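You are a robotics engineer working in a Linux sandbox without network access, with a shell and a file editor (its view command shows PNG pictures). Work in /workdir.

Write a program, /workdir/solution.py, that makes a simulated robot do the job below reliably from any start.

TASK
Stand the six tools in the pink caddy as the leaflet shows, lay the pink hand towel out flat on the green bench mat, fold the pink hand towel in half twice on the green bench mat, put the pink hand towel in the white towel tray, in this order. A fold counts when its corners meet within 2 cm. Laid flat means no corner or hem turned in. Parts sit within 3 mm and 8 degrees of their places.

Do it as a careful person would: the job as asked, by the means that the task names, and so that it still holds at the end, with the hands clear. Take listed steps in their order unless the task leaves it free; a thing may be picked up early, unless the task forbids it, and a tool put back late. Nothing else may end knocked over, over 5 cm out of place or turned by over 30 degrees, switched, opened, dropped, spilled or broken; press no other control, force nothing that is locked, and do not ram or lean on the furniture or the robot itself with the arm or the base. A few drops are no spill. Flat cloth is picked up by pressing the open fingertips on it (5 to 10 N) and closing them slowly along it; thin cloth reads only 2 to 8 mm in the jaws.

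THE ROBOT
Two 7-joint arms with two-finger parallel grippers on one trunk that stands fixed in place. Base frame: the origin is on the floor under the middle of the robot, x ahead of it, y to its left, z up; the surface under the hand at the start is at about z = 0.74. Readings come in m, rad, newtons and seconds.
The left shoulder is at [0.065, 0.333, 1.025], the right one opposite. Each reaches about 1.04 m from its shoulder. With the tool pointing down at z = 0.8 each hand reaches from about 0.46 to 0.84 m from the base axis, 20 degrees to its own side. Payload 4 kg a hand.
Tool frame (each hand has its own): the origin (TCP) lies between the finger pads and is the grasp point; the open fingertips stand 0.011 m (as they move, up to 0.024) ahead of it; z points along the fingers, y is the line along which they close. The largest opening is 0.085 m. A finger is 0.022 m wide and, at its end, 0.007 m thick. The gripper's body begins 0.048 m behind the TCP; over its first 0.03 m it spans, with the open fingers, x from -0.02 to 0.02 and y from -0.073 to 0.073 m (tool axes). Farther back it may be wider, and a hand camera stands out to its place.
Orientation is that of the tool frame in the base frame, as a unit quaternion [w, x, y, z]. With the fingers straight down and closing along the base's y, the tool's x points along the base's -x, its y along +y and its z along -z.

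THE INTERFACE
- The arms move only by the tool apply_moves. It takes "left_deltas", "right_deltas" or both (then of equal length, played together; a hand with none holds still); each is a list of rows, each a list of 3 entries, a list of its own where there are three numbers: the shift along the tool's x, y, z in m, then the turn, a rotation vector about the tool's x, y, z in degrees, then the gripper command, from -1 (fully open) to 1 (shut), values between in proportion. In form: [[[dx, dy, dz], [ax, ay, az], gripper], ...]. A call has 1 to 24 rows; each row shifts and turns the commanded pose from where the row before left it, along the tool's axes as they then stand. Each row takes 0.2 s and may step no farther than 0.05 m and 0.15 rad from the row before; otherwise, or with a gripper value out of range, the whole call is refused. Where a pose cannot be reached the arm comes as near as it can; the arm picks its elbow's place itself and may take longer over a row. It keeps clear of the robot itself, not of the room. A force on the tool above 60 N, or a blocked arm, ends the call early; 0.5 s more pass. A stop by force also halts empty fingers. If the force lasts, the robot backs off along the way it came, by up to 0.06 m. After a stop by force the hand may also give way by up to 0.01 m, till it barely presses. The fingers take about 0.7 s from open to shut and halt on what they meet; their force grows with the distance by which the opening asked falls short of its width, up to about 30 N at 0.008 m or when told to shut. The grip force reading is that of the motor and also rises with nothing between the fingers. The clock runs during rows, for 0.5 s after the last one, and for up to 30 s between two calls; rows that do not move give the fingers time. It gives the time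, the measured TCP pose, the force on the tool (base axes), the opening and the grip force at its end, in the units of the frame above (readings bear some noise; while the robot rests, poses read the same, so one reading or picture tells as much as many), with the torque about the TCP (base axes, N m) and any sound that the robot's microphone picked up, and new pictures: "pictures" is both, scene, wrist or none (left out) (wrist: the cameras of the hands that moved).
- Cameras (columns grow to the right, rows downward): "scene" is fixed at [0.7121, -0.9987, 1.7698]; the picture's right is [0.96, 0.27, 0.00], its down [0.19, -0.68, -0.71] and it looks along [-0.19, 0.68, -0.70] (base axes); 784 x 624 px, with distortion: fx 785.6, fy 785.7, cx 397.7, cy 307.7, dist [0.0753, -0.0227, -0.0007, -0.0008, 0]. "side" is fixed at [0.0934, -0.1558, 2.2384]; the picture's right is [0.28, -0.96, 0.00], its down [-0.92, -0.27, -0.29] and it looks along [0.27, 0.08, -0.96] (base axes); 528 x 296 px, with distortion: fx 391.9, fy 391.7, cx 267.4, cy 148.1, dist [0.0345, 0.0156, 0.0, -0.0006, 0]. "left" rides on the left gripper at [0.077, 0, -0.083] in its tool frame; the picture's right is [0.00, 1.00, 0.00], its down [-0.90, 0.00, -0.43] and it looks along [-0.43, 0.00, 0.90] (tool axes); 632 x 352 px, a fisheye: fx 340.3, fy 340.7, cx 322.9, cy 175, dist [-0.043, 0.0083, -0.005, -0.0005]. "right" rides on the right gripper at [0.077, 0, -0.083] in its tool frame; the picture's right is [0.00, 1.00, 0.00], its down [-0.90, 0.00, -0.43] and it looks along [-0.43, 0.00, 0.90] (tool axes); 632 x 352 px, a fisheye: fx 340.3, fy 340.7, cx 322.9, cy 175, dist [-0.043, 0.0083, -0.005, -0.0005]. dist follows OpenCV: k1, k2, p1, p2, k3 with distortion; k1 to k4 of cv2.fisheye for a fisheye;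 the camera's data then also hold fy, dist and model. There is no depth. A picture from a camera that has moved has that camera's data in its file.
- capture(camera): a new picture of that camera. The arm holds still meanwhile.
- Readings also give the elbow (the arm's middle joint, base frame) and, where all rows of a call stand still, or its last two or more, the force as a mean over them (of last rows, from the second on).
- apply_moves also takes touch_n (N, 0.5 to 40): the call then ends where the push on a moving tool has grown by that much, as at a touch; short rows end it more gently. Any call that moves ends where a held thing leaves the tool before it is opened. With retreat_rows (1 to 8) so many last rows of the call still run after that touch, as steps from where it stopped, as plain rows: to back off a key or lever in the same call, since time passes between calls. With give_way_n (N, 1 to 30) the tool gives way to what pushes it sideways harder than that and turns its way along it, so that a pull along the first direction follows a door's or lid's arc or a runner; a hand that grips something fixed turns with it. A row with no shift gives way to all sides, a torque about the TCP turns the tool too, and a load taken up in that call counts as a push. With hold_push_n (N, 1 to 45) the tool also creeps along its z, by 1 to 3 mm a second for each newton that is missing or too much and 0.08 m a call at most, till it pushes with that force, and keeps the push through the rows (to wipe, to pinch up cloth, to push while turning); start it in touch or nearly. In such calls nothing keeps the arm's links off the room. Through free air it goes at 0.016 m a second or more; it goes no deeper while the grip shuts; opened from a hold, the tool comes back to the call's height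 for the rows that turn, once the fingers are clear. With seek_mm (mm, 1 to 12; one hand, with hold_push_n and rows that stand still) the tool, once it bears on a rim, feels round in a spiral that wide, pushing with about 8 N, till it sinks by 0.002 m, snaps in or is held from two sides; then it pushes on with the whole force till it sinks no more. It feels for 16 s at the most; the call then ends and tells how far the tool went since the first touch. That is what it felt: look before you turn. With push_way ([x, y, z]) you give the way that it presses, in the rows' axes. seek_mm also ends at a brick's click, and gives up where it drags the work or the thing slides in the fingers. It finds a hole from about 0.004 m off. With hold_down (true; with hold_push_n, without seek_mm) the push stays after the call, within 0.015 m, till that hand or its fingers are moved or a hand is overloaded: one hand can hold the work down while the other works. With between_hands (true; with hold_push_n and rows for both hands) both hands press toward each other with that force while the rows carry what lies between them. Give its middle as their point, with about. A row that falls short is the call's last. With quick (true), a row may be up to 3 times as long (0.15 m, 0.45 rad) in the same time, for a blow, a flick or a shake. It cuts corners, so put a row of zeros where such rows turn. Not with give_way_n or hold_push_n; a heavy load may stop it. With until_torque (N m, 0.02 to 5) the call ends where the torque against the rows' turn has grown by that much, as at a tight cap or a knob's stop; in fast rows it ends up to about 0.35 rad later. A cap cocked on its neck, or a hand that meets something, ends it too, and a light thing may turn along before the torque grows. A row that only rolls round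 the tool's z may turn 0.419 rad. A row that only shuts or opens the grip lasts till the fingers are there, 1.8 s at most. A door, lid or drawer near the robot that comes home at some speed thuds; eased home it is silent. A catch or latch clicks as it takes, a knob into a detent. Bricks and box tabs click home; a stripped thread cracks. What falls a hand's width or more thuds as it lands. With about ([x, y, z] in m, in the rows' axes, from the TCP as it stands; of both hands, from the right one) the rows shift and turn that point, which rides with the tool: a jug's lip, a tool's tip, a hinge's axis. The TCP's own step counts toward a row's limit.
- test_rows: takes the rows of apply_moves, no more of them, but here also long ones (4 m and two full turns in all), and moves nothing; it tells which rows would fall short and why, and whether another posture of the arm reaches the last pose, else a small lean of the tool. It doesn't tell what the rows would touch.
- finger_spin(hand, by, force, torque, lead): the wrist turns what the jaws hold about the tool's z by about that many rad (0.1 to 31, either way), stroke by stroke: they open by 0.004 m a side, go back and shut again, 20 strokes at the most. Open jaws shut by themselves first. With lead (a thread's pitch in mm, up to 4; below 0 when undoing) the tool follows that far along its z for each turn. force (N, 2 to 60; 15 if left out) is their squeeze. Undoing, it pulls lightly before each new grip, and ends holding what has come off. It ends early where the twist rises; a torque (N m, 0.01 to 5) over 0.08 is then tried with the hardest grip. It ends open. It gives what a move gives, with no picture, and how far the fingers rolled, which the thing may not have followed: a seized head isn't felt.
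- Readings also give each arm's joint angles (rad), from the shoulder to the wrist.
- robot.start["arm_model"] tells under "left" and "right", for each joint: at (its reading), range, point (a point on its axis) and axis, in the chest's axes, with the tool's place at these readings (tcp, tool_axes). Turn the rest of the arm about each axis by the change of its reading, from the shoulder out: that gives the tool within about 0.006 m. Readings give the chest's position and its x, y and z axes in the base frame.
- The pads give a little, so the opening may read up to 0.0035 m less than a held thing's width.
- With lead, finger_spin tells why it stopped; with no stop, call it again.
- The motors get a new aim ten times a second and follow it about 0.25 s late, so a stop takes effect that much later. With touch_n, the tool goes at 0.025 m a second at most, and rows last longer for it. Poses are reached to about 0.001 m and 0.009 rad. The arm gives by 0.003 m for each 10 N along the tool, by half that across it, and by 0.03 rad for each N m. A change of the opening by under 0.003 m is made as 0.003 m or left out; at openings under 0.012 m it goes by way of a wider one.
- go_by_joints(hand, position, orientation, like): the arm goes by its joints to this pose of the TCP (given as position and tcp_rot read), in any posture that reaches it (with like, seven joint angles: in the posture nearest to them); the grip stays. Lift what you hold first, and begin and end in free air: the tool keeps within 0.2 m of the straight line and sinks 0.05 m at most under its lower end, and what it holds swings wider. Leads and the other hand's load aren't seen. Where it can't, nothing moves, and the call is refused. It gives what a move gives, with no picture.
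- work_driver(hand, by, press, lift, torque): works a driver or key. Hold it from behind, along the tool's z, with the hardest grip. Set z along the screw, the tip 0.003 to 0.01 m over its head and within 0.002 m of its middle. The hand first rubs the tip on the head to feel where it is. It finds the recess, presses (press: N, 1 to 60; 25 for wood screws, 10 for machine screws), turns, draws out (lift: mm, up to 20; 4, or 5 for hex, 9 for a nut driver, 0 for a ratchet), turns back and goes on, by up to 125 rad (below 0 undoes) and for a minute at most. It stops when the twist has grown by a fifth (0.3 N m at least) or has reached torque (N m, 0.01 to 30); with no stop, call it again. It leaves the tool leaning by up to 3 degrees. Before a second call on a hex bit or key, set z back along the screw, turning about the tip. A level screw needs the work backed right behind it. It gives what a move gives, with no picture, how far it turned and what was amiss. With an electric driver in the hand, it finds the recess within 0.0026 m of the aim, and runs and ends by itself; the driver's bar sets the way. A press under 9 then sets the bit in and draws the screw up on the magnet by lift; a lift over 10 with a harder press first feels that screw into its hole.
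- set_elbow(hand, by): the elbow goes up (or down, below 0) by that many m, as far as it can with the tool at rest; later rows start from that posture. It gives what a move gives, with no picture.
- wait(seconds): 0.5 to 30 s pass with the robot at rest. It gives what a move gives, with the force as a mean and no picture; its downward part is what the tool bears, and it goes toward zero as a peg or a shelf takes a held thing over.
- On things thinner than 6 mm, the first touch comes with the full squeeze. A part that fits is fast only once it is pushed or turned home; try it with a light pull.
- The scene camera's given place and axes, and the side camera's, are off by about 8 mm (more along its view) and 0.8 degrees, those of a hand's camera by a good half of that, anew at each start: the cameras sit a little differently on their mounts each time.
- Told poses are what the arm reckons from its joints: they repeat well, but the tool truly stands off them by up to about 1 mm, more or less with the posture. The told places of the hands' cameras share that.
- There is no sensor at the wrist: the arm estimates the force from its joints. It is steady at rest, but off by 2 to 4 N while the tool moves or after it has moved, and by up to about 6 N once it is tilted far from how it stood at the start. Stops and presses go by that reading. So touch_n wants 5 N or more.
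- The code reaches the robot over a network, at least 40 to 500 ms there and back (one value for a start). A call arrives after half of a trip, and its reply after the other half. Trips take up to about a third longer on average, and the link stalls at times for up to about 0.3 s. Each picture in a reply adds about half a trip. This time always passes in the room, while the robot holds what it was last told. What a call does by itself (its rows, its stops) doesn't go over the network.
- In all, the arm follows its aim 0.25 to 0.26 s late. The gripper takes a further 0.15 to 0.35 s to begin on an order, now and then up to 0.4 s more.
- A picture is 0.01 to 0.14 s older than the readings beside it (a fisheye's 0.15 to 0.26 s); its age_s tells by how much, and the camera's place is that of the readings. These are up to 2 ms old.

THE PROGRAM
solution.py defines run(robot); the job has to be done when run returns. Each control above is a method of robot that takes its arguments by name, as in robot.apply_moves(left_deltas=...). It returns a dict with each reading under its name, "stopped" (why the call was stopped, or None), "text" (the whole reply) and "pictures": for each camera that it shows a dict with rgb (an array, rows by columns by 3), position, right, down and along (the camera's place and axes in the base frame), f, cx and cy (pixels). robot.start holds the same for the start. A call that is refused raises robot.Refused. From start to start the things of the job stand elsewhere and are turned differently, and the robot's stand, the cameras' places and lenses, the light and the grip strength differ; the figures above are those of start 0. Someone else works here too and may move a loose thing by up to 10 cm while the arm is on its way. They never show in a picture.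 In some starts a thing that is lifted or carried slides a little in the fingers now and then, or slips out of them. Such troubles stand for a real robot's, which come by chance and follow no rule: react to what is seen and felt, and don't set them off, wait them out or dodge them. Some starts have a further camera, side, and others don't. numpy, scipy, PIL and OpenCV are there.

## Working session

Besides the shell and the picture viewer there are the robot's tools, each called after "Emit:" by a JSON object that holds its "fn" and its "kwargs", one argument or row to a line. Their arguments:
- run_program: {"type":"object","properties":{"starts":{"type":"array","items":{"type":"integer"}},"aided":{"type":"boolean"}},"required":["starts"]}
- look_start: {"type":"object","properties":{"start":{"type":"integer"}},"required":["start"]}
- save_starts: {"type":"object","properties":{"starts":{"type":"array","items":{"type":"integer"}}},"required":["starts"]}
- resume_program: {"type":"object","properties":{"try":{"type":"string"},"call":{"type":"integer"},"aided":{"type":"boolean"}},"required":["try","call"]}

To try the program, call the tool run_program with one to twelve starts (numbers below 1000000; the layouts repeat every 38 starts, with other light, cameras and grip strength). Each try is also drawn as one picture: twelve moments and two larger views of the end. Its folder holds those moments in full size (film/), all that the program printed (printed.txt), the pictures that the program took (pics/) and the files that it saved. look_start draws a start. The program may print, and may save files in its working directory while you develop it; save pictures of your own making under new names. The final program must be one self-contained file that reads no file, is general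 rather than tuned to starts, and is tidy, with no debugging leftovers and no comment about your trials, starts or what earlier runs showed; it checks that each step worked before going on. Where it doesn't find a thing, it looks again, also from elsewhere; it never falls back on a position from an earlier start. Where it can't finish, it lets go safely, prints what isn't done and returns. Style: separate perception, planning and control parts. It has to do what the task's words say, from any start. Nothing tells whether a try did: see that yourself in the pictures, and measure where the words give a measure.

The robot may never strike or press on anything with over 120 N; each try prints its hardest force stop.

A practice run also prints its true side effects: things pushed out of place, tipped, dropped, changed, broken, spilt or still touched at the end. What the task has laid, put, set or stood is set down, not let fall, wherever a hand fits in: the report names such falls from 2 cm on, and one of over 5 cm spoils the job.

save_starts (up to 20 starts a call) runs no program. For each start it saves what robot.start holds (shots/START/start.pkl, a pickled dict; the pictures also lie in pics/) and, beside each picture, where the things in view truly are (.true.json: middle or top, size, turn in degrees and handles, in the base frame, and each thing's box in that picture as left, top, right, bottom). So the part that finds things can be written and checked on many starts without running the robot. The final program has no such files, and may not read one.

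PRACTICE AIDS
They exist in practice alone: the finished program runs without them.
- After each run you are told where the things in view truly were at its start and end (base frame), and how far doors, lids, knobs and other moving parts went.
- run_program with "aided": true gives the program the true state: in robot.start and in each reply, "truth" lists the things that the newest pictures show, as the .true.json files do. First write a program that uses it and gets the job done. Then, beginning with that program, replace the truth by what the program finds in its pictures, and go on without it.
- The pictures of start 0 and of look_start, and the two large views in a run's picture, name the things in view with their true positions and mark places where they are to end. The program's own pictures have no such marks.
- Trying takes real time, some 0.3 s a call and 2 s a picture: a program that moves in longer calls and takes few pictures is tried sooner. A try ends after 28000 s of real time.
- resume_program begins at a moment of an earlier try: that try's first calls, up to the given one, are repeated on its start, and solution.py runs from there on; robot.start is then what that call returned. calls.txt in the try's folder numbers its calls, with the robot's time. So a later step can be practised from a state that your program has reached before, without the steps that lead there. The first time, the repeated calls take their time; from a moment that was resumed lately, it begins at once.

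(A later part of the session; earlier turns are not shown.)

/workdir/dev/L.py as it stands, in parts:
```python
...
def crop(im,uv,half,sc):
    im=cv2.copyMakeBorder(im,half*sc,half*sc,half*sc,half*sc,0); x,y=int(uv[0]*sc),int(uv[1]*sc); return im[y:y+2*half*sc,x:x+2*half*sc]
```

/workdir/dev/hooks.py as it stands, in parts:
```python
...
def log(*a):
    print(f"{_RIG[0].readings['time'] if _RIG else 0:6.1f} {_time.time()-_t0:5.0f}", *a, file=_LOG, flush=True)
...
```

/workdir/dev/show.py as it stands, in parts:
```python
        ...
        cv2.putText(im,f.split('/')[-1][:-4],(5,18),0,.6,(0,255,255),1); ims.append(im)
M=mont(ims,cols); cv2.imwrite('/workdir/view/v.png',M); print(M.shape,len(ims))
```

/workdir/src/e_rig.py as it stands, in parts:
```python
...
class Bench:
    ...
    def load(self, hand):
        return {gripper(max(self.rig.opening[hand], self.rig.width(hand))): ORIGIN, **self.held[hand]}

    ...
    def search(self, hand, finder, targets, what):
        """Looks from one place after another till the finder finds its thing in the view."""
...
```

```bash
cd /workdir && cat src/d_cloth.py
```

```text
# ---------------------------------------------------------------- pinching and laying cloth

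PINCH_OPENING, HOVER, WIPE = 0.05, 0.06, 0.025
HEM_INSET, SIDE_INSET = PINCH_OPENING / 2 + 0.01, 0.014
PITCHES = (0, 12, -12, 24, -24)
FARTHEST_HANG = 0.21


@dataclass
class Pinch:
    """Where on the towel a hand takes hold: for each turn off the best closing line, the place.

    The best closing line has the heading outward, toward the edge that will lead.
    """
    outward: float
    places: dict
    layers: int = 1
    opening: float = PINCH_OPENING

    @property
    def point(self):
        return next(iter(self.places.values()))


@dataclass
class Lay:
    """How hanging cloth of some length is laid: the hands go the way and end about a point, at most span apart.

    They start so far back that the lower hem is dragged a little, which keeps it from turning under.
    With a wipe, the pinched pleat is drawn out at the end; without, it stays as a fold.
    """
    end: np.ndarray
    way: float
    length: float
    span: float
    drag: float
    wipe: float = None
    floor: float = BENCH_Z

    def curve(self, side, span):
        """The fingertips' way on one side (1 is left, going forward)."""
        share = np.linspace(1, 0, 8)
        back = np.r_[(self.length + self.drag) * share * (0.55 + 0.45 * share), 0.0]
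        xy = self.end + side * span / 2 * direction(self.way + 90) - np.outer(back, direction(self.way))
        return np.c_[xy, self.floor + np.r_[0.025 + self.length * share, 0.01]]


def by_fingertips(point, R, opening=0.0):
    """The hand's pose with the middle of its fingertips at the point."""
    return Pose(point - R[:, 2] * fingertip_reach(opening), R)


@dataclass
class Hold:
    """One hand's part in a carry: its pinch and pose there, its side, and its axes at the top and end of the lay."""
    pinch: Pinch
    pose: Pose
    side: int
    top: np.ndarray
    end: np.ndarray
    cost: float

    def lifting(self, lay, span):
        top = self.laying(lay, span)[0]
        halfway = self.pose.toward(top, 0.5)
        return [self.pose.raised(0.05), halfway.raised(0.15 * (top.p[2] - self.pose.p[2])), top]

    def laying(self, lay, span):
        points = lay.curve(self.side, span)
        shares = np.clip(np.linspace(0, 1.2, len(points)), 0, 1)
        return [by_fingertips(point, Pose(point, self.top).toward(Pose(point, self.end), share).R)
                for point, share in zip(points, shares)]


def leaving(lay, R, opening):
    """The two shifts of a hand with these axes that lets go at the end of a lay."""
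    ahead = at_height(direction(lay.way), 0.0)
    if lay.wipe is None:
        return 0.025 * ahead, 0.015 * (ahead + UP)
    return opening / 2 * R[:, 1] * np.sign(R[:, 1] @ ahead), lay.wipe * ahead


def at_ease(arm, pose):
    q = arm.posture(pose)
    return q is not None and arm.joint_margin(q) > 0.1 and q[3] > 0.25


def ways_to_hold(around, pinch, lay, side, span):
    """The holds that one hand can take at a pinch and keep through the lay, with their postures; the best first."""
    arm, curve = around.arm, lay.curve(side, lay.span)
    choices = itertools.product(pinch.places, (90, -90), PITCHES)
    for turn, flip, pitch in sorted(choices, key=lambda choice: 1.5 * abs(choice[0]) + abs(choice[2])):
        R = hand_axes(pinch.outward + turn + flip, pitch)
        height = BENCH_Z + pinch.layers * CLOTH + 0.011 * abs(R[2, 0])
        pose = by_fingertips(at_height(pinch.places[turn], height), R, pinch.opening)
        if not (at_ease(arm, pose) and at_ease(arm, pose.raised(HOVER))):
            continue
        yaw = lay.way + turn + flip
        last = curve[-1] + sum(leaving(lay, hand_axes(yaw), pinch.opening))
        tops = (rot("y", -tilt) @ hand_axes(yaw, pitch) for tilt in (0, 15, 30, 45, -15))
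        top = next((R for R in tops if at_ease(arm, by_fingertips(curve[0], R))), None)
        ends = (hand_axes(yaw, end_pitch) for end_pitch in (pitch,) + PITCHES)
        end = next((R for R in ends if all(at_ease(arm, by_fingertips(p, R)) for p in (curve[-2], last))), None)
        if top is not None and end is not None:
            hold = Hold(pinch, pose, side, top, end, (1.5 * abs(turn) + abs(pitch)) / 20)
            postures = postures_along(around, hold, lay, span)
            if postures is not None:
                yield hold, postures


def postures_along(around, hold, lay, span):
    """The arm's postures at the poses of a carry, where it can follow them and keeps clear; else None."""
    arm, opening, laying = around.arm, hold.pinch.opening, hold.laying(lay, lay.span)
    last = laying[-1].shifted(sum(leaving(lay, hold.end, opening)) - 0.006 * UP)
    stages = [(hold.pose.raised(HOVER), opening), (hold.pose, opening)]
    stages += [(pose, 0.01) for pose in hold.lifting(lay, span) + laying[::2]]
    stages += [(last, 0.025 if lay.wipe is None else opening + 0.005)]
    q, postures = arm.posture(stages[0][0]), []
    for pose, _ in stages:
        steps = None if q is None else arm.follow(q, [pose])
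        if steps is None or arm.joint_margin(steps[-1]) < 0.08 or steps[-1][3] < 0.2:
            return None
        q = steps[-1]
        postures.append((pose, q))
    for (pose, q), (_, width) in zip(postures, stages):
        hand = {gripper(width): ORIGIN}
        if min(around.gap(pose, hand, q), around.leaflet_gap(pose, hand) + 0.03) < 0.002:
            return None
    return postures


def hands_apart(arms, first, second):
    hand = gripper(PINCH_OPENING)
    return all(gap_of_balls(arms[0].balls(qa), arms[1].balls(qb)) > 0.01 and gap_between(hand, a, hand, b) > 0.012
               for (a, qa), (b, qb) in zip(first, second))


def plan_carry(arounds, pinches, lay):
    """How the hands take hold at one or two pinches, so that they can lift the towel and lay it; or None."""
    if not all(pinch.places for pinch in pinches):
        return None
    middle = np.mean([pinch.point for pinch in pinches], axis=0)
    span = np.linalg.norm(pinches[0].point - pinches[-1].point)
    sides = [int(np.sign(cross(direction(pinch.outward), pinch.point - middle))) for pinch in pinches]
    leftward = math.cos(math.radians(lay.way)) * sides[0]
    orders = [HANDS, HANDS[::-1]][::1 if leftward > 0 else -1][:1 if abs(leftward) > 0.7 else 2]
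    for hands in orders:
        options = [list(itertools.islice(ways_to_hold(arounds[hand], pinch, lay, side, span), 8 if span else 1))
                   for hand, pinch, side in zip(hands, pinches, sides)]
        for choice in sorted(itertools.product(*options), key=lambda choice: sum(hold.cost for hold, _ in choice)):
            if not span or hands_apart([arounds[hand].arm for hand in hands], choice[0][1], choice[1][1]):
                return {hand: hold for hand, (hold, _) in zip(hands, choice)}, lay
    return None


def first_carry(arounds, wishes):
    """The plan for the first of these pinches and lays that the arms can do, or None."""
    return next(filter(None, (plan_carry(arounds, pinches, lay) for pinches, lay in wishes)), None)


# ---------------------------------------------------------------- spreading, folding and stowing


def plan_spread_place(things):
    """Where the open towel is clear of all things and lies best on the mat: its middle and its turn."""
    rim = at_height(box(TOWEL_LENGTH, TOWEL_WIDTH), 0.0)
    rim = np.r_[rim, points_along(rim, np.roll(rim, -1, axis=0), 0.01)[0]]
    shifts = Chart((-0.035, -0.08), (-0.01, 0.1), 0.005).xy.reshape(-1, 2)
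    best, most = None, -np.inf
    for turn in range(-30, 31, 3):
        points = things[MAT].p[:2] + shifts[:, None] + (rim @ rot("z", turn).T)[:, :2]
        room = np.min([off_footprint(*thing, points).min(axis=1) for thing in without(things).items()], axis=0)
        overhang = off_footprint(MAT, things[MAT], points).max(axis=1)
        merit = (2 * np.minimum(room, 0.012) + 0.5 * np.minimum(room, 0.035) - np.maximum(overhang, -0.01)
                 - 0.1 * np.linalg.norm(shifts - [-0.02, 0], axis=1) - 1e-4 * abs(turn))
        if merit.max() > most:
            best, most = (things[MAT].p[:2] + shifts[merit.argmax()], turn), merit.max()
    return best


def place_for_fingers(outline, tip, outward):
    """The place nearest to the tip at which both open fingertips stand on the cloth, or None."""
    chart = Chart(tip.point - 0.11, tip.point + 0.11, 0.001)
    mask = cv2.fillPoly(np.zeros(chart.xy.shape[:2], np.float32), [np.round(chart.index(outline)).astype(np.int32)], 1)
    places = chart.xy[40:-40, 40:-40].reshape(-1, 2)
    soles = [along * direction(outward) + across * direction(outward + 90)
             for along in (-HEM_INSET, 0, HEM_INSET) for across in (-SIDE_INSET, SIDE_INSET)]
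    places = places[np.all([sample(mask, chart.index(places + sole)) > 0.5 for sole in soles], axis=0)]
    return places[np.linalg.norm(places - tip.point, axis=1).argmin()] if len(places) else None


def pinch_at_tip(outline, tip, outward):
    places = {turn: place_for_fingers(outline, tip, outward + turn) for turn in (0, 20, -20, 40, -40, 65, -65)}
    return Pinch(outward, {turn: place for turn, place in places.items() if place is not None})


def edges_to_take(outline, tips):
    """Pairs of tips that may be the ends of a short edge, each with a merit and the edge's outward heading."""
    found = []
    for first, second in itertools.permutations(tips, 2):
        edge = second.point - first.point
        length, outward = np.linalg.norm(edge), heading(edge) - 90
        beyond = ((outline - first.point) @ direction(outward)).max()
        if 0.11 < length < TOWEL_WIDTH + 0.015 and beyond < 0.06:
            unlike = sum(abs(tip.angle - 90) for tip in (first, second))
            found.append((0.5 * length - 0.001 * unlike - 1.5 * beyond, first, second, wrap(outward)))
    return found


def lays_of_spreading(mat, place, away):
    """Ways to lay the hanging towel at the place, going away from the robot or toward it; the best first."""
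    middle, turn = place
    way, length = turn + (0 if away else 180), TOWEL_LENGTH - HEM_INSET - PINCH_OPENING / 2
    end = middle + (length - TOWEL_LENGTH / 2 - WIPE) * direction(way)
    if away:
        options = [(end - short * direction(way), drag) for short in (0, 0.015, 0.03) for drag in (0.08, 0.05)]
    else:
        end = end + (end[0] + length - mat.p[0] - FARTHEST_HANG) * direction(way)
        options = [(end + drag * direction(way), drag) for drag in DRAGS]
    return [Lay(end, way, length, TOWEL_WIDTH - 2 * SIDE_INSET, drag, WIPE) for end, drag in options]


DRAGS = (0.03, 0.015, 0.0)


def plan_spreading(arounds, outline, place, away):
    """A carry that takes the towel by the ends of a short edge and lays it out at the place.

    Away tells whether its far edge is to be preferred, or its near one. Where no edge can be had,
    one hand draws out a tip.
    """
    mat, tips = arounds["left"].mat, tips_of(outline)
    edges = edges_to_take(outline, tips)
    edges.sort(key=lambda edge: -edge[0] - 0.06 * math.cos(math.radians(edge[3])) * (1 if away else -1))

    def wishes():
        for _, first, second, outward in edges[:4]:
            pinches = [pinch_at_tip(outline, tip, outward + np.clip(wrap(along - 90 - outward), -40, 40))
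                       for tip, along in ((first, first.going), (second, second.coming))]
            for lay in lays_of_spreading(mat, place, abs(outward) < 120):
                yield pinches, lay
        for tip in sorted(tips, key=lambda tip: abs(tip.angle - 90)):
            lay = Lay(place[0] + 0.11 * direction(place[1]), place[1], 0.3, 0.0, 0.03, WIPE)
            yield [pinch_at_tip(outline, tip, tip.outward)], lay

    return first_carry(arounds, wishes())


FOLD2 = dict(hands=2, opening=0.05, inset=0.02)


def plan_fold(arounds, sheet, place, layers):
    """Taken by the middles of its long edges, the towel hangs folded in half, and is laid so."""
    middle, turn = place
    k = int((sheet.sides[:2] + sheet.sides[2:]).argmax())
    length, along = sheet.sides[[k, k + 2]].mean() / 2, heading(sheet.edges[k] - sheet.edges[k + 2])
    ends = [sheet.corners[side] + sheet.edges[side] / 2 for side in (k, k + 2)]
    inset = (SIDE_INSET + 0.002 if layers == 1 else FOLD2["inset"]) * unit(ends[1] - ends[0])
    points = [ends[0] + inset, ends[1] - inset]
    opening = PINCH_OPENING if layers == 1 else FOLD2["opening"]
    if layers == 2 and FOLD2["hands"] == 1:
        points = [sheet.middle]

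    def wishes():
        for way in (turn + 180, turn) if layers == 1 else (turn - 90, turn + 90):
            pinches = [Pinch(way + wrap(along - way, 180), {0: point}, layers, opening) for point in points]
            for nearer in (0.0, 0.04):
                end = middle - [nearer, 0] + (length / 2 - opening / 2) * direction(way)
                yield pinches, Lay(end, way, length - opening / 2, np.linalg.norm(points[0] - points[-1]), 0.05)

    return first_carry(arounds, wishes())


STOW = dict(hands=2, opening=0.06, inset=0.04, wipe=0.0)


def plan_stowing(arounds, sheet, fold_heading, tray):
    """Taken by the ends of its last fold, the towel is laid in the middle of the tray."""
    k = sheet.toward(fold_heading)
    along, outward = unit(sheet.edges[k]), heading(sheet.edges[k]) - 90
    inward, depth = -STOW["inset"] * direction(outward), sheet.sides[[k - 1, (k + 1) % 4]].mean()
    points = [sheet.corners[k] + 0.02 * along + inward, sheet.corners[(k + 1) % 4] - 0.02 * along + inward]
    if STOW["hands"] == 1:
        points = [np.mean(points, axis=0)]
    pinches = [Pinch(outward, {0: point}, 4, STOW["opening"]) for point in points]
    length = depth - STOW["inset"] - STOW["opening"] / 2

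    def wishes():
        square = outward + wrap(tray.yaw - outward, 180)
        for share in (1.0, 0.5, 0.0):
            way = outward + share * (square - outward)
            end = tray.p[:2] + (length - depth / 2) * direction(way)
            span = np.linalg.norm(points[0] - points[-1])
            yield pinches, Lay(end, way, length + 0.015, span, 0.01, STOW["wipe"], BENCH_Z + TRAY_FLOOR + 3 * CLOTH)

    return first_carry(arounds, wishes())
```

```bash
cd /workdir && cat src/e_towel.py src/f_run.py src/c_towel.py
```

```text
# ---------------------------------------------------------------- the towel


class TowelJob:
    """Spreads the towel, folds it twice and puts it in the tray."""

    eye = "left"

    def __init__(self, bench):
        self.bench, self.rig, self.things = bench, bench.rig, bench.things
        self.place, self.away = None, True

    def arounds(self, *ignored):
        things = {shape: pose for shape, pose in self.things.items() if shape not in ignored}
        return {hand: Surroundings(self.rig.arms[hand], things) for hand in HANDS}

    def look(self, target=None, z=BENCH_Z + CLOTH):
        """The towel's outline."""
        if target is None:
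            target = self.things[MAT].p[:2] if self.place is None else self.place[0]
        self.bench.park(other(self.eye))
        views = []
        for yaw, height in ((180, 0.5), (180, 0.55), (90, 0.5), (270, 0.5)):
            view = self.bench.look_at(self.eye, target, yaw, height, 8)
            if view is None:
                continue
            views.append(view)
            outline = towel_outline([view], self.things[MAT], z)
            if outline is not None:
                if seen_whole(outline, view):
                    self.view = view
                    return outline
                target = (outline.min(axis=0) + outline.max(axis=0)) / 2
        outline = towel_outline(views, self.things[MAT], z) if views else None
        if outline is None:
            raise Setback("the towel was not found")
        self.view = views[-1]
        return outline

    def find_tray(self):
        self.things[MAT] = find_mat([self.view]) or self.things[MAT]
        mat = self.things[MAT].p
        self.things[TRAY] = find_tray(self.view, self.things[MAT]) or self.bench.search(
            self.eye, lambda view: find_tray(view, self.things[MAT]), [(mat + [0, -0.2, 0], 180), (mat + [0, -0.2, 0], 90)], "tray")
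        self.place = plan_spread_place(self.things)

    def holding(self, hands):
        return [hand for hand in hands if self.rig.width(hand) > 0.0015]

    def pinch(self, poses, push):
        """Presses the open fingertips on the cloth, closes them along it, and lifts a little."""
        rig = self.rig
        rig.glide({hand: [pose.raised(0.014)] for hand, pose in poses.items()}, step=0.02)
        rig.glide({hand: [pose.raised(-0.002)] for hand, pose in poses.items()}, step=0.004, touch_n=10)
        rig.set_fingers(poses, None, rows=5, rest=0, hold_push_n=push)
        rig.set_fingers(poses, 0.0, rows=5, rest=0, hold_push_n=push)
        for _ in range(2):
            if rig.glide({hand: [pose.raised(0.025)] for hand, pose in poses.items()}, step=0.01, rest=2):
                break

    push = 8

    def take_hold(self, holds):
        """Pinches the towel with each of the hands; one that gets nothing tries again. True if all hold it."""
        bench, rig = self.bench, self.rig
        opening = max(hold.pinch.opening for hold in holds.values())
        rig.set_fingers(holds, opening, rest=0)
        if self.eye not in holds:
            bench.park(self.eye)
        for hand in sorted(holds, key=lambda hand: hand != self.eye):
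            bench.travel(hand, holds[hand].pose.raised(HOVER))
        empty = list(holds)
        for attempt in range(2):
            if attempt:
                rig.set_fingers(empty, opening)
            self.pinch({hand: holds[hand].pose for hand in empty}, self.push)
            empty = [hand for hand in holds if hand not in self.holding(holds)]
            if not empty:
                return True
        rig.glide({hand: [hold.pose.raised(0.008)] for hand, hold in holds.items()}, step=0.01)
        rig.set_fingers(holds, opening, rows=3)
        self.lift_off(holds)
        return False

    def shift(self, shifts, opening=None, **manner):
        return self.rig.glide({hand: [self.rig.aims[hand].shifted(by)] for hand, by in shifts.items()}, opening, **manner)

    def lift_off(self, hands):
        rig = self.rig
        rig.glide({hand: [rig.arms[hand].within_reach(rig.aims[hand].raised(HOVER))] for hand in hands}, step=0.02)

    def let_go(self, holds, lay):
        """Wipes the pinched pleat out as the fingers open, or tips it forward to stay as a fold."""
        opening = max(hold.pinch.opening for hold in holds.values())
        first, second = ({hand: leaving(lay, hold.end, opening)[k] for hand, hold in holds.items()} for k in (0, 1))
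        if lay.wipe is None:
            self.rig.set_fingers(holds, 0.022, rows=2, rest=2)
            self.shift(first, step=0.008)
            self.shift(second, step=0.008)
        else:
            self.shift(dict.fromkeys(holds, -0.012 * UP), step=0.004, touch_n=7)
            self.shift(first, opening + 0.005, rows=8, rest=1, hold_push_n=6)
            if lay.wipe:
                self.shift(second, step=0.006, hold_push_n=6)
        self.lift_off(holds)

    def carry(self, holds, lay):
        """Pinches the towel, lifts it till it hangs free, draws it taut and lays it. True if it stayed in hand."""
        rig = self.rig
        if not self.take_hold(holds):
            return False
        points = [hold.pose.to_world(UP * fingertip_reach(0.0)) for hold in holds.values()]
        span = min(np.linalg.norm(points[0] - points[-1]), lay.span)
        rig.glide({hand: hold.lifting(lay, span) for hand, hold in holds.items()}, step=0.025, rest=1)
        if lay.span > span + 0.002 and len(self.holding(holds)) == 2:
            if rig.glide({hand: hold.laying(lay, lay.span)[:1] for hand, hold in holds.items()}, step=0.004, touch_n=5):
                span = lay.span
            else:
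                tips = [rig.pose(hand).to_world(UP * fingertip_reach(0.0)) for hand in HANDS]
                span = np.linalg.norm(tips[0] - tips[1]) - 0.006
        rig.glide({hand: hold.laying(lay, span) for hand, hold in holds.items()}, step=0.025)
        kept = len(self.holding(holds)) == len(holds)
        self.let_go(holds, lay)
        return kept

    def spread(self):
        for _ in range(6):
            outline = self.look()
            if self.place is None:
                self.find_tray()
            sheet = Sheet(outline)
            if sheet.is_flat() and off_footprint(MAT, self.things[MAT], outline).max() < 0.012:
                return sheet
            plan = plan_spreading(self.arounds(), outline, self.place, self.away)
            if plan is None:
                raise Setback("the towel cannot be gripped where it lies")
            self.away = abs(wrap(plan[1].way)) > 90
            self.carry(*plan)
        raise Setback("the towel does not lie flat")

    def run(self):
        for shape in [shape for shape in self.things if shape.name == "towel"]:
            del self.things[shape]
        sheet = self.spread()
        self.carry(*plan_fold(self.arounds(), sheet, self.place, 1))
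        sheet = Sheet(self.look(z=BENCH_Z + 2 * CLOTH))
        holds, lay = plan_fold(self.arounds(), sheet, self.place, 2)
        self.carry(holds, lay)
        sheet = Sheet(self.look(z=BENCH_Z + 3 * CLOTH))
        tray = self.things[TRAY]
        self.carry(*plan_stowing(self.arounds(TRAY), sheet, lay.way, tray))
        sheet = Sheet(self.look(tray.p[:2] + [0, 0.08], z=BENCH_Z + 4 * CLOTH))


def run(robot):
    bench = Bench(Rig(robot))
    try:
        bench.find_mat()
        CaddyJob(bench).run()
        TowelJob(bench).run()
    except Setback as setback:
        print(f"Not done: {setback}.")


# ---------------------------------------------------------------- the towel's outline

OUTLINE_STEP = 0.002


def towel_outline(views, mat, z=BENCH_Z + CLOTH):
    """The outline of the towel from above, counterclockwise in even steps, or None."""
    chart = bench_chart(mat, 0.001)
    mask = cv2.GaussianBlur(chart.shows(views, ["towel"], z), (0, 0), 1.0) > 0.5
    contours, _ = cv2.findContours(mask.astype(np.uint8), cv2.RETR_EXTERNAL, cv2.CHAIN_APPROX_NONE)
    if not contours:
        return None
    outline = ndimage.gaussian_filter1d(chart.place(max(contours, key=cv2.contourArea)[:, 0]), 1.5, axis=0, mode="wrap")
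    if abs(area_of(outline)) < 0.004:
        return None
    outline = np.r_[outline, outline[:1]][::int(np.sign(area_of(outline)))]
    along = np.r_[0, np.cumsum(np.linalg.norm(np.diff(outline, axis=0), axis=1))]
    steps = np.arange(0, along[-1], OUTLINE_STEP)
    return np.stack([np.interp(steps, along, outline[:, k]) for k in range(2)], axis=1)


def cross(a, b):
    return a[..., 0] * b[..., 1] - a[..., 1] * b[..., 0]


def area_of(outline):
    return cross(outline, np.roll(outline, -1, axis=0)).sum() / 2


def seen_whole(outline, view):
    """Whether the view shows the bench all round the outline."""
    outward = unit(np.roll(outline, -3, axis=0) - np.roll(outline, 3, axis=0))[:, ::-1] * [1, -1]
    return (view.covers(at_height(outline + 0.005 * outward, BENCH_Z)) < 0.5).sum() < 3


def heap_of(outline):
    """The crumpled towel as a thing to keep clear of: its shape and pose."""
    middle = outline.mean(axis=0)
    hull = cv2.convexHull((outline - middle).astype(np.float32))
    section = cv2.approxPolyDP(hull, 0.005, True)[:, 0].astype(float)
    return Shape("towel", [Solid("towel", section, 0, 0.05)]), upright(middle, BENCH_Z, 0)


@dataclass(eq=False)
class Tip:
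    """A point of the outline that stands out, and the headings in which the outline comes and goes."""
    point: np.ndarray
    coming: float
    going: float

    @property
    def angle(self):
        return 180 - wrap(self.going - self.coming)

    @property
    def outward(self):
        return self.coming + wrap(self.going - self.coming) / 2 - 90


def tips_of(outline):
    def ahead(steps):
        return np.roll(outline, -steps, axis=0)

    before, after = unit(outline - ahead(-10)), unit(ahead(10) - outline)
    turn = np.degrees(np.arctan2(cross(before, after), (before * after).sum(axis=1)))
    peaks = np.flatnonzero((turn >= ndimage.maximum_filter1d(turn, 21, mode="wrap")) & (turn > 30))
    return [Tip(outline[k], heading(ahead(-3)[k] - ahead(-16)[k]), heading(ahead(16)[k] - ahead(3)[k])) for k in peaks]


class Sheet:
    """The four-sided figure that fits an outline: its corners, counterclockwise, and how well it fits."""

    def __init__(self, outline):
        self.outline = outline
        corners = cv2.boxPoints(cv2.minAreaRect((outline * 1000).astype(np.float32))).astype(float) / 1000
        self.corners = corners[::int(np.sign(area_of(corners)))]
        for _ in range(3):
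            depths = self.depths(outline)
            nearest = np.abs(depths).argmin(axis=1)
            lines = [self.side_line(k, outline[nearest == k]) for k in range(4)]
            self.corners = np.array([p + u * cross(q - p, v) / cross(u, v)
                                     for (p, u), (q, v) in zip(lines[-1:] + lines, lines)])
        self.dent = np.abs(self.depths(outline).min(axis=1)).max()
        self.bluntness = np.linalg.norm(self.corners[:, None] - outline, axis=-1).min(axis=1)

    @property
    def edges(self):
        return np.roll(self.corners, -1, axis=0) - self.corners

    @property
    def sides(self):
        return np.linalg.norm(self.edges, axis=1)

    @property
    def middle(self):
        return self.corners.mean(axis=0)

    def depths(self, points):
        """How far inside each of the sides the points lie."""
        return cross(unit(self.edges), points[:, None] - self.corners)

    def side_line(self, k, points):
        """A point on the line that fits the points of a side, and its direction."""
        along = unit(self.edges[k])
        if len(points) < 15:
            return self.corners[k], along
        vx, vy, x, y = cv2.fitLine((points * 1000).astype(np.float32), cv2.DIST_HUBER, 1.0, 0.01, 0.01).ravel()
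        fitted = np.array([vx, vy], float)
        return np.array([x, y], float) / 1000, fitted if abs(fitted @ along) > 0.9 else along

    def toward(self, bearing):
        """The number of the side that faces most nearly this way."""
        return int(cross(direction(bearing), unit(self.edges)).argmax())

    def misfit(self, length, width):
        """How far the sides are, at most, from those of such a rectangle."""
        return min(np.abs(self.sides - np.tile(pair, 2)).max() for pair in ((length, width), (width, length)))

    def is_flat(self):
        return (self.misfit(TOWEL_LENGTH, TOWEL_WIDTH) < 0.01 and self.bluntness.max() < 0.008 and self.dent < 0.008
                and area_of(self.outline) > 0.97 * TOWEL_LENGTH * TOWEL_WIDTH)
```

```bash
cd /workdir && cat src/e_rig.py; for f in hooks skip film var; do echo "#### $f"; cat dev/$f.py; done
```

```text
# ======================================================================================
# Control
# ======================================================================================


class Rig:
    """The robot's readings, moves and cameras."""

    def __init__(self, robot):
        self.robot, self.readings = robot, robot.start
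        self.arms = {hand: ArmModel(robot.start, hand) for hand in HANDS}
        self.opening = {hand: self.width(hand) if self.width(hand) > 0.03 else 0.0 for hand in HANDS}
        self.aims = {hand: self.pose(hand) for hand in HANDS}
        self.mount_errors, self.greys = {}, {}

    def pose(self, hand):
        w, x, y, z = self.readings[f"{hand}_tcp_rot"]
        return Pose(self.readings[f"{hand}_position"], Rotation.from_quat([x, y, z, w]).as_matrix())

    def joints(self, hand):
        return np.array(self.readings[f"{hand}_joint angles"])

    def width(self, hand):
        return self.readings[f"{hand}_gripper_width"]

    def force(self, hand):
        return np.array(self.readings[f"{hand}_contact_force"])

    def view(self, camera, picture):
        view = View(picture, self.mount_errors.get(camera), self.greys.get(camera))
        self.greys.setdefault(camera, view.grey)
        if camera in HANDS:
            fingers = gripper(self.width(camera)).solids[:6]
            view.blank_out(fingers, self.pose(camera), 3 if camera in self.mount_errors else 16)
        return view

    def look(self, camera):
        return self.view(camera, self.robot.capture(camera=camera)["pictures"][camera])

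    def call(self, control, **arguments):
        """Runs one of the robot's controls. True if it ran to its end."""
        try:
            self.readings = getattr(self.robot, control)(**arguments)
        except self.robot.Refused as refusal:
            raise Setback(f"a move was refused: {refusal}")
        for hand, aim in self.aims.items():
            now = self.pose(hand)
            if self.readings["stopped"] or np.linalg.norm(aim.p - now.p) + 0.1 * np.linalg.norm(aim.turn_to(now)) > 0.004:
                self.aims[hand] = now
        return not self.readings["stopped"]

    def glide(self, paths, opening=None, step=0.035, rows=1, rest=0, **guards):
        """Moves the hands straight from pose to pose, the fingers going evenly to the opening.

        Each stretch takes at least so many rows; rest rows follow. True if nothing stopped it.
        """
        trail = {hand: [self.aims[hand]] for hand in paths}
        for goals in zip(*paths.values()):
            starts = [trail[hand][-1] for hand in paths]
            count = max([rows] + [steps_between(a, b, step, 0.14) for a, b in zip(starts, goals)])
            for hand, a, b in zip(paths, starts, goals):
                trail[hand] += [a.toward(b, (k + 1) / count) for k in range(count)]
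        widths = {}
        for hand, poses in trail.items():
            last = self.opening[hand] if opening is None else opening
            widths[hand] = np.r_[np.linspace(self.opening[hand], last, len(poses)), [last] * rest]
            poses += poses[-1:] * rest
        return all(self.play({hand: (trail[hand][k:k + 25], widths[hand][k + 1:k + 25]) for hand in paths}, **guards)
                   for k in range(0, len(poses) - 1, 24))

    def play(self, moves, **guards):
        """One call of apply_moves: for each hand its poses, and the openings from the second pose on."""
        rows = {}
        for hand, (poses, widths) in moves.items():
            grips = np.clip(1 - 2 * widths / FULL_OPENING, -1, 1).tolist()
            rows[f"{hand}_deltas"] = [[a.to_local(b.p).tolist(), np.degrees(a.turn_to(b)).tolist(), grip]
                                      for a, b, grip in zip(poses, poses[1:], grips)]
            self.aims[hand], self.opening[hand] = poses[-1], widths[-1]
        return self.call("apply_moves", **rows, **guards)

    def set_fingers(self, hands, opening, rows=1, rest=1, **guards):
        return self.glide({hand: [self.aims[hand]] for hand in hands}, opening, rows=rows, rest=rest, **guards)

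    def swing(self, hand, pose, posture):
        x, y, z, w = Rotation.from_matrix(pose.R).as_quat().tolist()
        self.aims[hand] = pose
        return self.call("go_by_joints", hand=hand, position=pose.p.tolist(), orientation=[w, x, y, z],
                         like=posture.tolist())


def other(hand):
    return HANDS[1 - HANDS.index(hand)]


class Bench:
    """What is known of the things on the bench, and moves that keep clear of them."""

    def __init__(self, rig):
        self.rig, self.things, self.held = rig, {}, {hand: {} for hand in HANDS}

    def around(self, hand, *ignored):
        things = {shape: pose for shape, pose in self.things.items() if shape not in ignored}
        return Surroundings(self.rig.arms[hand], things, self.rig.arms[other(hand)], self.rig.joints(other(hand)))

    def load(self, hand):
        return {gripper(max(self.rig.opening[hand], self.rig.width(hand))): ORIGIN, **self.held[hand]}

    def travel(self, hand, goal):
        """Takes the hand to a pose by way of the free air above the things."""
        rig = self.rig
        routes = plan_journey(self.around(hand), rig.pose(hand), rig.joints(hand), goal, self.load(hand))
        if routes is None:
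            raise NoWay(f"the {hand} hand has no clear way")
        for route in routes:
            if route.straight:
                arrived = rig.glide({hand: route.up + [route.over] + route.down})
            else:
                arrived = ((not route.up or rig.glide({hand: route.up})) and rig.swing(hand, route.over, route.posture)
                           and (not route.down or rig.glide({hand: route.down})))
            if not arrived:
                break
        if np.linalg.norm(rig.pose(hand).p - goal.p) > 0.01:
            raise Setback(f"the {hand} hand was stopped on its way")

    def rise(self, hand):
        way = self.around(hand).ascent(self.rig.pose(hand), self.load(hand))
        if way:
            self.rig.glide({hand: way})

    def look_at(self, hand, target, yaw, height, pitch=0.0):
        """A view of the target, or None where the hand cannot get to such a place."""
        pose = plan_look(self.around(hand), target, yaw, height, pitch)
        if pose is None:
            return None
        if not self.held[hand] and self.rig.opening[hand] < FULL_OPENING:
            self.rise(hand)
            self.rig.set_fingers([hand], FULL_OPENING, rest=0)
        try:
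            self.travel(hand, pose)
        except NoWay:
            return None
        return self.rig.look(hand)

    def look_round(self, hand, target, yaws, height):
        views = [self.look_at(hand, target, yaw, height) for yaw in yaws]
        return [view for view in views if view is not None]

    def park(self, hand):
        """Takes the hand up and to its own side."""
        side = 1 if hand == "left" else -1
        for x, y in itertools.product((-0.08, 0.0, 0.08), (0.33, 0.25)):
            pose = Pose(self.things[MAT].p + [x, side * y, 0.3], hand_axes(180, 10))
            pose = self.rig.arms[hand].within_reach(pose)
            if self.rig.arms[hand].posture(pose) is not None:
                return self.travel(hand, pose)

    def search(self, hand, finder, targets, what):
        """Looks from one place after another till the finder finds its thing in the view."""
        for target, yaw in targets:
            view = self.look_at(hand, target, yaw, 0.42, 12)
            found = None if view is None else finder(view)
            if found is not None:
                return found
        raise Setback(f"the {what} was not found")

    def find_mat(self):
        """Finds the mat, which also places the furniture, and the towel that lies on it."""
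        rig = self.rig
        views = [rig.view(camera, picture) for camera, picture in rig.robot.start["pictures"].items()]
        mat = find_mat(views)
        for hand in HANDS if mat is None else ():
            rig.glide({hand: [rig.pose(hand).raised(0.06) @ Pose(np.zeros(3), rot("y", 15))]})
            views += [rig.look(hand), rig.look("scene")]
            mat = find_mat(views)
        if mat is None:
            raise Setback("the mat was not found")
        self.things[MAT] = mat
        outline = towel_outline(views, mat, BENCH_Z + 0.015)
        if outline is not None:
            self.things.update([heap_of(outline)])
#### hooks


# ---- development logging
import time as _time
_LOG = open("log.txt", "a"); _T = {}; _t0 = _time.time(); _RIG = []
np.set_printoptions(precision=4, suppress=True, linewidth=200)
def log(*a):
    print(f"{_RIG[0].readings['time'] if _RIG else 0:6.1f} {_time.time()-_t0:5.0f}", *a, file=_LOG, flush=True)
def _note(r):
    for x in r.get("truth") or []: _T[x["name"]] = x
_NAMES = {"caddy": "manicure caddy", "parts board": "left manicure caddy parts board"}
def _tr(shape):
    x = _T.get(_NAMES.get(shape.name, shape.name))
    return "" if not x or "centre" not in x else f"TRUE {x['centre']} yaw {x.get('yaw')} tilt {x.get('tilt')} z {x.get('foot_top_z')}"
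def _ps(P): return "None" if P is None else f"{P.p} yaw {P.yaw:.1f} z {P.R[:,2].round(3)}"
def _wrap(owner, name, after=None, before=None):
    f = owner[name] if isinstance(owner, dict) else getattr(owner, name)
    def g(*a, **k):
        if before: before(*a, **k)
        r = f(*a, **k)
        if after: after(r, *a, **k)
        return r
    if isinstance(owner, dict): owner[name] = g
    else: setattr(owner, name, g)
_N = [0]
def _called(r, rig, control, **k):
    L = rig.readings; _note(L); _N[0] += 1
    hands = [h for h in HANDS if h + "_deltas" in k or k.get("hand") == h]
    n = max([len(v) for kk, v in k.items() if kk.endswith("_deltas")] or [0])
    g = {kk: v for kk, v in k.items() if kk in ("touch_n", "hold_push_n", "seek_mm", "quick")}
    extra = [l[:200] for l in L["text"].split("\n") if l and not l.startswith(("left_", "right_", "time", "chest", "left joints", "right joints", "stops so", "hardest"))]
    log(f"  #{_N[0]} {control[:5]} {n or ''} {g or ''}", *[f"| {h[0]} {L[h+'_position']} e={((rig.pose(h).p-rig.aims[h].p)*1e3).round(1)} {np.degrees(rig.aims[h].turn_to(rig.pose(h))).round(1)} F={L[h+'_contact_force']} w={L[h+'_gripper_width']} gf={L[h+'_finger_force']}" for h in hands], (L["stopped"] or "")[:60], [x for x in extra if not x.startswith("stopped in row")] or "")
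_wrap(Rig, "call", _called)
def _init(r, rig, robot):
    _RIG[:] = [rig]; _note(robot.start); cap = robot.capture
    def capture(**k):
        x = cap(**k); _note(x); _N[0] += 1; log(f"  #{_N[0]} capture", k["camera"]); return x
    try: robot.capture = capture
    except Exception as e: log("no capture hook", e)
_wrap(Rig, "__init__", _init)
G = globals()
_QUIET = [0]
def _loud(name, after):
    def before(*a, **k): _QUIET[0] += 1
    def aft(r, *a, **k): _QUIET[0] -= 1; after(r, *a, **k)
    _wrap(G, name, aft, before)
_loud("find_holder", lambda r, sh, *a: log("find", sh.name, _ps(r), _tr(sh)))
_loud("find_tool", lambda r, sh, *a: log("find", sh.name, _ps(r), _tr(sh)))
_wrap(G, "find_mat", lambda r, *a: log("mat", _ps(r)))
_wrap(G, "find_tray", lambda r, *a: log("tray", _ps(r), _T.get("towel tray")))
_wrap(G, "track", lambda r, sh, *a, **k: _QUIET[0] or log("track", sh.name, r[1].met, "/", r[1].expected, (r[1].values * 1000).round(1), _ps(r[0]), _tr(sh)))
_wrap(G, "calibrate", lambda r, *a, **k: log("calibrate", (r[2].values * 1000).round(1), r[2].met, "/", r[2].expected))
def _held(r, tool, held, hand, view, tipped):
    x = _T.get(tool.name) or {}
    def e(P): return None if P is None or not x else ((np.array(x["centre"]) - (hand @ P).to_world(UP * tool.height / 2)) * 1e3).round(1)
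    log("INHAND", tool.name, "true-nominal", e(held), "true-fit", e(r), "fit tip", r and np.degrees(held.turn_to(r)).round(0), "tilt", x.get("tilt"), "yaw", x and round(wrap(x["yaw"] - (hand @ held).yaw, tool.symmetry), 1))
    _dump("held", tool=tool.name, held=(held.p, held.R), hand=(hand.p, hand.R), view=view.src)
_wrap(G, "find_held", _held)
_wrap(G, "plan_seating", lambda r, a, tool, *_: log("plan", tool.name, r))
_wrap(G, "plan_relay", lambda r, a, tool, pose: log("relay", tool.name, r and (r[0], _ps(r[1]))))
_wrap(G, "plan_route", lambda r, *a: (r is None or r.gap < 0.012) and log("route gap", r and r.gap))
def _sb(self, *a): Exception.__init__(self, *a); log("SETBACK", *a)
Setback.__init__ = _sb

import pickle as _pk
def _viewed(r, rig, camera, picture): r.src = (dict(picture), rig.mount_errors.get(camera), rig.greys.get(camera), rig.width(camera) if camera in HANDS else None, (rig.pose(camera).p, rig.pose(camera).R) if camera in HANDS else None)
_wrap(Rig, "view", _viewed)
def _dump(kind, **k):
    with open(f"d{_N[0]:03d}_{kind}.pkl", "wb") as f: _pk.dump(dict(k, truth=dict(_T)), f)

def _towel(tag=""):
    x = _T.get("pink hand towel") or {}
    c = np.array(x.get("own_corners", np.zeros((4, 3))))
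    d = lambda i, j: int(round(np.linalg.norm(c[i] - c[j]) * 1e3))
    log("TOWEL", tag, (c * 1000).round().astype(int).tolist(), "sides", [d(i, (i + 1) % 4) for i in range(4)], "diag", [d(0, 2), d(1, 3)], "open", x.get("lies_open"), "top", x.get("top_z"))
def _looked(r, job, *a, **k):
    s = Sheet(r); _towel("look")
    log("SHEET", (s.corners * 1000).round().astype(int).tolist(), "sides", (s.sides * 1000).round(), "dent %.1f" % (s.dent * 1e3), "blunt", (s.bluntness * 1000).round(), "area %.3f" % (area_of(r) / TOWEL_LENGTH / TOWEL_WIDTH))
    _dump("towel", view=job.view.src, outline=r, things={sh.name: (P.p, P.R) for sh, P in job.things.items()}, place=job.place)
_wrap(TowelJob, "look", _looked)
def _carry(job, holds, lay, *a, **k):
    log("CARRY", *[f"{h} {H.pose.p} yaw {wrap(H.pose.yaw+180):.0f} cost {H.cost:.1f}" for h, H in holds.items()], "way", lay.way, "end", lay.end, "drag", lay.drag)
    _dump("carry", holds={h: (H.pose.p, H.pose.R) for h, H in holds.items()})
_wrap(TowelJob, "carry", None, _carry)
#### skip

def _skip(self):
    self.bench.park(other(self.hand)); self.find_holders(); self.calibrate()
    for tool in TOOLS:
        x = _T.get(tool.name)
        if x and not x["tilt"]: self.things[tool] = upright(x["centre"], x["foot_top_z"][0], x["yaw"])
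CaddyJob.run = _skip
#### film

_glide = Rig.glide; _FILM = [False]
def _g(rig, paths, *a, **k):
    n = len(next(iter(paths.values())))
    if n == 9 and _FILM[0]: rig.robot.capture(camera="scene"); _towel("hang")
    r = _glide(rig, paths, *a, **k)
    if n == 9 and _FILM[0]: rig.robot.capture(camera="scene"); _towel("laid")
    return r
Rig.glide = _g
def _cf(job, holds, lay): _FILM[0] = not lay.wipe
_wrap(TowelJob, "carry", None, _cf)
#### var

import os as _os
VAR = int(_os.getcwd().split("start")[-1].split("_")[0]) // 38
log("NOTE variant", VAR)
STOW.update(hands=1)
if VAR == 1: FOLD2.update(hands=1); STOW.update(opening=0.07, inset=0.045)
if VAR == 2: FOLD2.update(opening=0.06); STOW.update(opening=0.07, inset=0.03)
```

```bash
cd /workdir && cat dev/st.py dev/ed.py dev/tf.py; python3 dev/st.py '014_*'; ls runs/014_start0 runs/014_start0/pics | head -60
```

```text
import sys,re,glob,ast,numpy as np
for f in sorted(sum([glob.glob(f'/workdir/runs/{p}/log.txt') for p in sys.argv[1:]],[]),key=lambda f:int(f.split('start')[-1].split('/')[0].split('_')[0])):
    out=[]; w=''; 
    for l in open(f):
        if 'CARRY' in l: out.append('|w%d'%round(float(l.split(' way ')[1].split()[0])))
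        m=re.findall(r' w=([0-9.]+)',l)
        if 'hold_push' in l and m and float(m[0])<0.03: out.append('g'+'/'.join('%.0f'%(float(x)*1e3) for x in m))
        if 'left the' in l: out.append('SLIP')
        if '60 N' in l or 'above 60' in l: out.append('FORCE')
        if 'SETBACK' in l: out.append('['+l.split('SETBACK')[1].strip()[:40]+']')
        if 'TOWEL' in l:
            c=np.array(ast.literal_eval(re.search(r'\[\[.*?\]\]',l).group()),float); o=l.split(' open ')[1].split()[0]; tag=l.split('TOWEL')[1].split()[0]
            d=lambda i,j:np.linalg.norm(c[i]-c[j]); h=lambda i,j:np.linalg.norm(c[i,:2]-c[j,:2])
            if tag!='look': 
                if '-v' not in sys.argv: continue
                o=tag[0]+':'
            if max(d(0,1),d(2,3))<120 and max(d(0,3),d(1,2))<120: out.append(f"{o}(F2 {max(d(i,j) for i in range(4) for j in range(4)):.0f}/{max(h(i,j) for i in range(4) for j in range(4)):.0f})")
            elif max(d(0,3),d(1,2))<80: out.append(f"{o}(F1 {d(0,3):.0f},{d(1,2):.0f})")
            else: out.append(o)
    print(f.split('/')[-2][4:],' '.join(out))
def sub(f,a,b,n=1):
    f='/workdir/'+(f if '/' in f else f'src/{f}.py'); s=open(f).read(); assert s.count(a)>=1,(f,a); open(f,'w').write(s.replace(a,b) if n==0 else s.replace(a,b,n))
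def cut(f,a,b,new):
    f='/workdir/'+(f if '/' in f else f'src/{f}.py'); s=open(f).read(); i=s.index(a); j=s.index(b,i) if b else len(s); open(f,'w').write(s[:i]+new+s[j:])
exec(open('/workdir/dev/tw.py').read().split("if __name__")[0])
def zoom(run,d,res=0.001,W=300,H=260):
    v=mkview(d['view']); t=d['truth']['pink hand towel']; o=np.r_[np.array(t['centre'][:2])+[H*res/2,W*res/2],0.75]
    im=ortho(v,o,[0,-1,0],[-1,0,0],W,H,res); f=lambda c:(int((o[1]-c[1])/res),int((o[0]-c[0])/res))
    for k,c in enumerate(t['own_corners']): cv2.circle(im,f(c),2,(0,255,255),1); cv2.putText(im,str(k),(f(c)[0]+3,f(c)[1]),0,0.35,(255,255,0),1)
    cv2.putText(im,f"{run[4:]} #{d['n']}",(3,12),0,0.45,(0,0,0),1); return im
if __name__=='__main__':
    n=int(sys.argv[1]); save([zoom(r,d) for r in sys.argv[2:] for d in list(towels(r))[-n:]],6 if n!=4 else 4)
start0 0.44 |w0 g4/4 1.0 |w180 g4/4 0.51(F1 13,15) |w-90 g9/8 0.29(F2 42/41) |w-101 g17 0.26(F2 37/37)
start3 0.49 |w0 g6/4 1.0 |w180 g5/4 0.52(F1 15,13) |w-90 g11/8 0.28(F2 44/44) |w-116 g15 0.27(F2 30/30)
start8 0.38 |w0 g8/4 0.99 |w180 g4/4 1.0 |w180 g4/9 0.52(F1 19,10) |w-90 g4/6 0.32(F2 97/97) |w-67 g14 0.3(F2 93/89)
start21 0.38 |w0 g6/7 0.87 |w180 g4/5 1.0 |w180 g4/4 0.52(F1 16,22) |w-90 g9/8 0.28(F2 36/36) |w-116 g14 0.26(F2 26/12)
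start40 0.44 |w0 g4/7 0.92 |w180 g4/4 1.0 |w180 g4/4 0.51(F1 17,13) |w-90 g9 0.28(F2 75/74) |w-95 g16 0.27(F2 41/37)
start42 [the hand's camera could not be set again]
start48 0.43 |w0 g5/6 0.96 |w180 g5/5 1.0 |w180 g4/4 0.51(F1 21,13) |w-90 g9 0.29(F2 67/67) |w-79 g20 0.27(F2 48/47)
start56 0.36 |w3 g8/5 0.91 |w183 g5/4 1.0 |w183 g4/4 0.51(F1 23,10) |w-87 g8 0.29(F2 70/69) |w-61 g17 0.25(F2 114/113)
start82 0.38 |w0 g6/10 0.94 |w180 g4/4 1.0 |w180 g4/4 0.51(F1 14,13) |w-90 g8/9 0.29(F2 55/55) |w-92 g12 0.28(F2 58/57)
start88 0.34 |w0 g7/4 0.92 |w180 g5/4 0.99 |w0 g4/4 1.0 |w180 g4/4 0.52(F1 26,13) |w-90 [the right hand has no clear way]
start90 0.44 |w0 g4/6 0.94 |w180 g10/10 1.0 |w180 g8/8 0.52(F1 15,7) |w-90 g10/8 0.28(F2 38/38) |w-78 g12 0.26(F2 30/23)
start99 0.37 |w0 g7/5 0.89 |w180 g4/5 1.0 |w0 g4/4 1.0 |w180 g4/4 0.59 |w0 g4/10 0.71 |w180 g4/4 SLIP [the towel does not lie flat]
runs/014_start0:
calls.txt
d012_carry.pkl
d012_towel.pkl
d036_carry.pkl
d036_towel.pkl
d060_carry.pkl
d060_towel.pkl
d084_carry.pkl
d084_towel.pkl
d104_towel.pkl
film
film.png
log.txt
pics
printed.txt
solution.py

runs/014_start0/pics:
000_left.json
000_left.png
000_right.json
000_right.png
000_scene.json
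000_scene.png
000_side.json
000_side.png
005_left.json
005_left.png
007_left.json
007_left.png
010_left.json
010_left.png
013_left.json
013_left.png
017_left.json
017_left.png
050_left.json
050_left.png
065_scene.json
065_scene.png
067_scene.json
067_scene.png
079_left.json
079_left.png
093_scene.json
093_scene.png
095_scene.json
095_scene.png
106_left.json
106_left.png
119_scene.json
119_scene.png
121_scene.json
121_scene.png
129_left.json
129_left.png
```

```bash
cd /workdir && cat > dev/crop.py <<'E'
import sys,glob,json,cv2,numpy as np,re,ast
# crop.py runs... : zoomed scene captures around the towel
def crops(run,half=90,z=3):
    out=[]
    tw=[np.array(ast.literal_eval(re.search(r'\[\[.*?\]\]',l).group()),float)/1000 for l in open(f'/workdir/runs/{run}/log.txt') if 'TOWEL' in l and 'look' not in l]
    fs=sorted(glob.glob(f'/workdir/runs/{run}/pics/*_scene.png'))[1:]
    for f,c in zip(fs,tw):
        j=json.load(open(f[:-3]+'json')); im=cv2.imread(f)
        j=j.get('camera',j)
        p,R=np.array(j['position']),np.array([j['right'],j['down'],j['along']])
        def pr(x):
            q=R@(x-p); return np.array([j['f']*q[0]/q[2]+j['cx'],j['f']*q[1]/q[2]+j['cy']])
        u,v=pr(c.mean(0)+[0,0,0.03]).astype(int); u=np.clip(u,half,im.shape[1]-half); v=np.clip(v,half,im.shape[0]-half)
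        cr=cv2.resize(im[v-half:v+half,u-half:u+half],None,fx=z,fy=z,interpolation=cv2.INTER_CUBIC)
        cv2.putText(cr,run+' '+f[-13:-10],(3,14),0,0.5,(0,0,0),1); out.append(cr)
    return out
if __name__=='__main__':
    ims=sum([crops(r) for r in sys.argv[1:]],[]); n=3
    while len(ims)%n: ims.append(ims[0]*0)
    cv2.imwrite('/workdir/view/v.png',np.vstack([np.hstack(ims[i:i+n]) for i in range(0,len(ims),n)]))
E
cat runs/014_start0/pics/093_scene.json | head -40 | tr -d ' \n'; python3 dev/crop.py 014_start0; grep -n "TOWEL\|60 N\|CARRY" runs/014_start0/log.txt | cut -c1-260
```

```text
{"position":[0.7121,-0.9987,1.7698],"right":[0.9635,0.2678,0.0],"down":[0.1886,-0.6786,-0.7099],"along":[-0.1901,0.6839,-0.7043],"f":785.6,"cx":397.7,"cy":307.7,"fy":785.7,"dist":[0.0753,-0.0227,-0.0007,-0.0008,0],"model":"radial","age_s":0.099}18:  41.8    43 TOWEL look [[440, -96, 743], [394, -217, 743], [635, -175, 743], [504, 25, 745]] sides [129, 245, 239, 137] diag [210, 266] open 0.44 top 0.805
22:  41.8    57 CARRY right [ 0.5952 -0.1704  0.7634] yaw 116 cost 0.0 left [ 0.4968 -0.0103  0.7634] yaw 141 cost 0.0 way 0 end [ 0.5585 -0.025 ] drag 0.08
47: 108.7   199 TOWEL look [[277, 112, 743], [279, -166, 743], [633, -164, 743], [635, 111, 746]] sides [278, 354, 275, 358] diag [450, 451] open 1.0 top 0.746
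49: 108.7   200 CARRY right [ 0.4542 -0.1428  0.7634] yaw -90 cost 0.0 left [0.455  0.099  0.7634] yaw 90 cost 0.0 way 180 end [ 0.4008 -0.025 ] drag 0.05
62: 136.8   253 TOWEL hang [[594, 109, 756], [580, -168, 760], [598, -170, 757], [607, 108, 756]] sides [277, 18, 278, 13] diag [279, 277] open 0.12 top 0.933
65: 140.8   273 TOWEL laid [[544, 110, 743], [541, -167, 743], [555, -167, 748], [554, 111, 753]] sides [277, 15, 278, 14] diag [277, 278] open 0.48 top 0.77
76: 160.0   305 TOWEL look [[542, 107, 743], [541, -170, 743], [555, -171, 748], [551, 108, 753]] sides [277, 15, 279, 13] diag [278, 278] open 0.51 top 0.76
78: 160.0   306 CARRY right [ 0.3918 -0.0304  0.7682] yaw 1 cost 0.6 left [ 0.535  -0.0281  0.7664] yaw -179 cost 0.0 way -90 end [ 0.465  -0.0694] drag 0.05
91: 186.0   366 TOWEL hang [[546, 119, 756], [546, 90, 755], [557, 83, 762], [550, 138, 770]] sides [29, 15, 56, 24] diag [38, 50] open 0.11 top 0.898
94: 189.6   382 TOWEL laid [[549, 50, 747], [545, 43, 743], [560, 10, 743], [557, 44, 759]] sides [9, 36, 38, 16] diag [42, 20] open 0.26 top 0.775
105: 210.0   432 TOWEL look [[549, 24, 747], [546, 16, 743], [560, -16, 743], [558, 18, 759]] sides [9, 35, 38, 16] diag [42, 20] open 0.29 top 0.775
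107: 210.0   432 CARRY right [ 0.4662 -0.0798  0.7704] yaw -3 cost 0.0 way -100.50000000007952 end [ 0.5262 -0.3217] drag 0.01
119: 235.5   497 TOWEL hang [[632, -180, 799], [631, -203, 789], [641, -206, 814], [638, -178, 813]] sides [25, 27, 28, 15] diag [31, 35] open 0.15 top 0.899
122: 238.1   512 TOWEL laid [[629, -264, 753], [629, -265, 747], [635, -300, 747], [632, -269, 765]] sides [6, 36, 36, 13] diag [37, 19] open 0.21 top 0.803
130: 257.0   552 TOWEL look [[627, -261, 754], [626, -262, 747], [634, -297, 747], [628, -267, 766]] sides [7, 36, 36, 13] diag [37, 20] open 0.26 top 0.784
```

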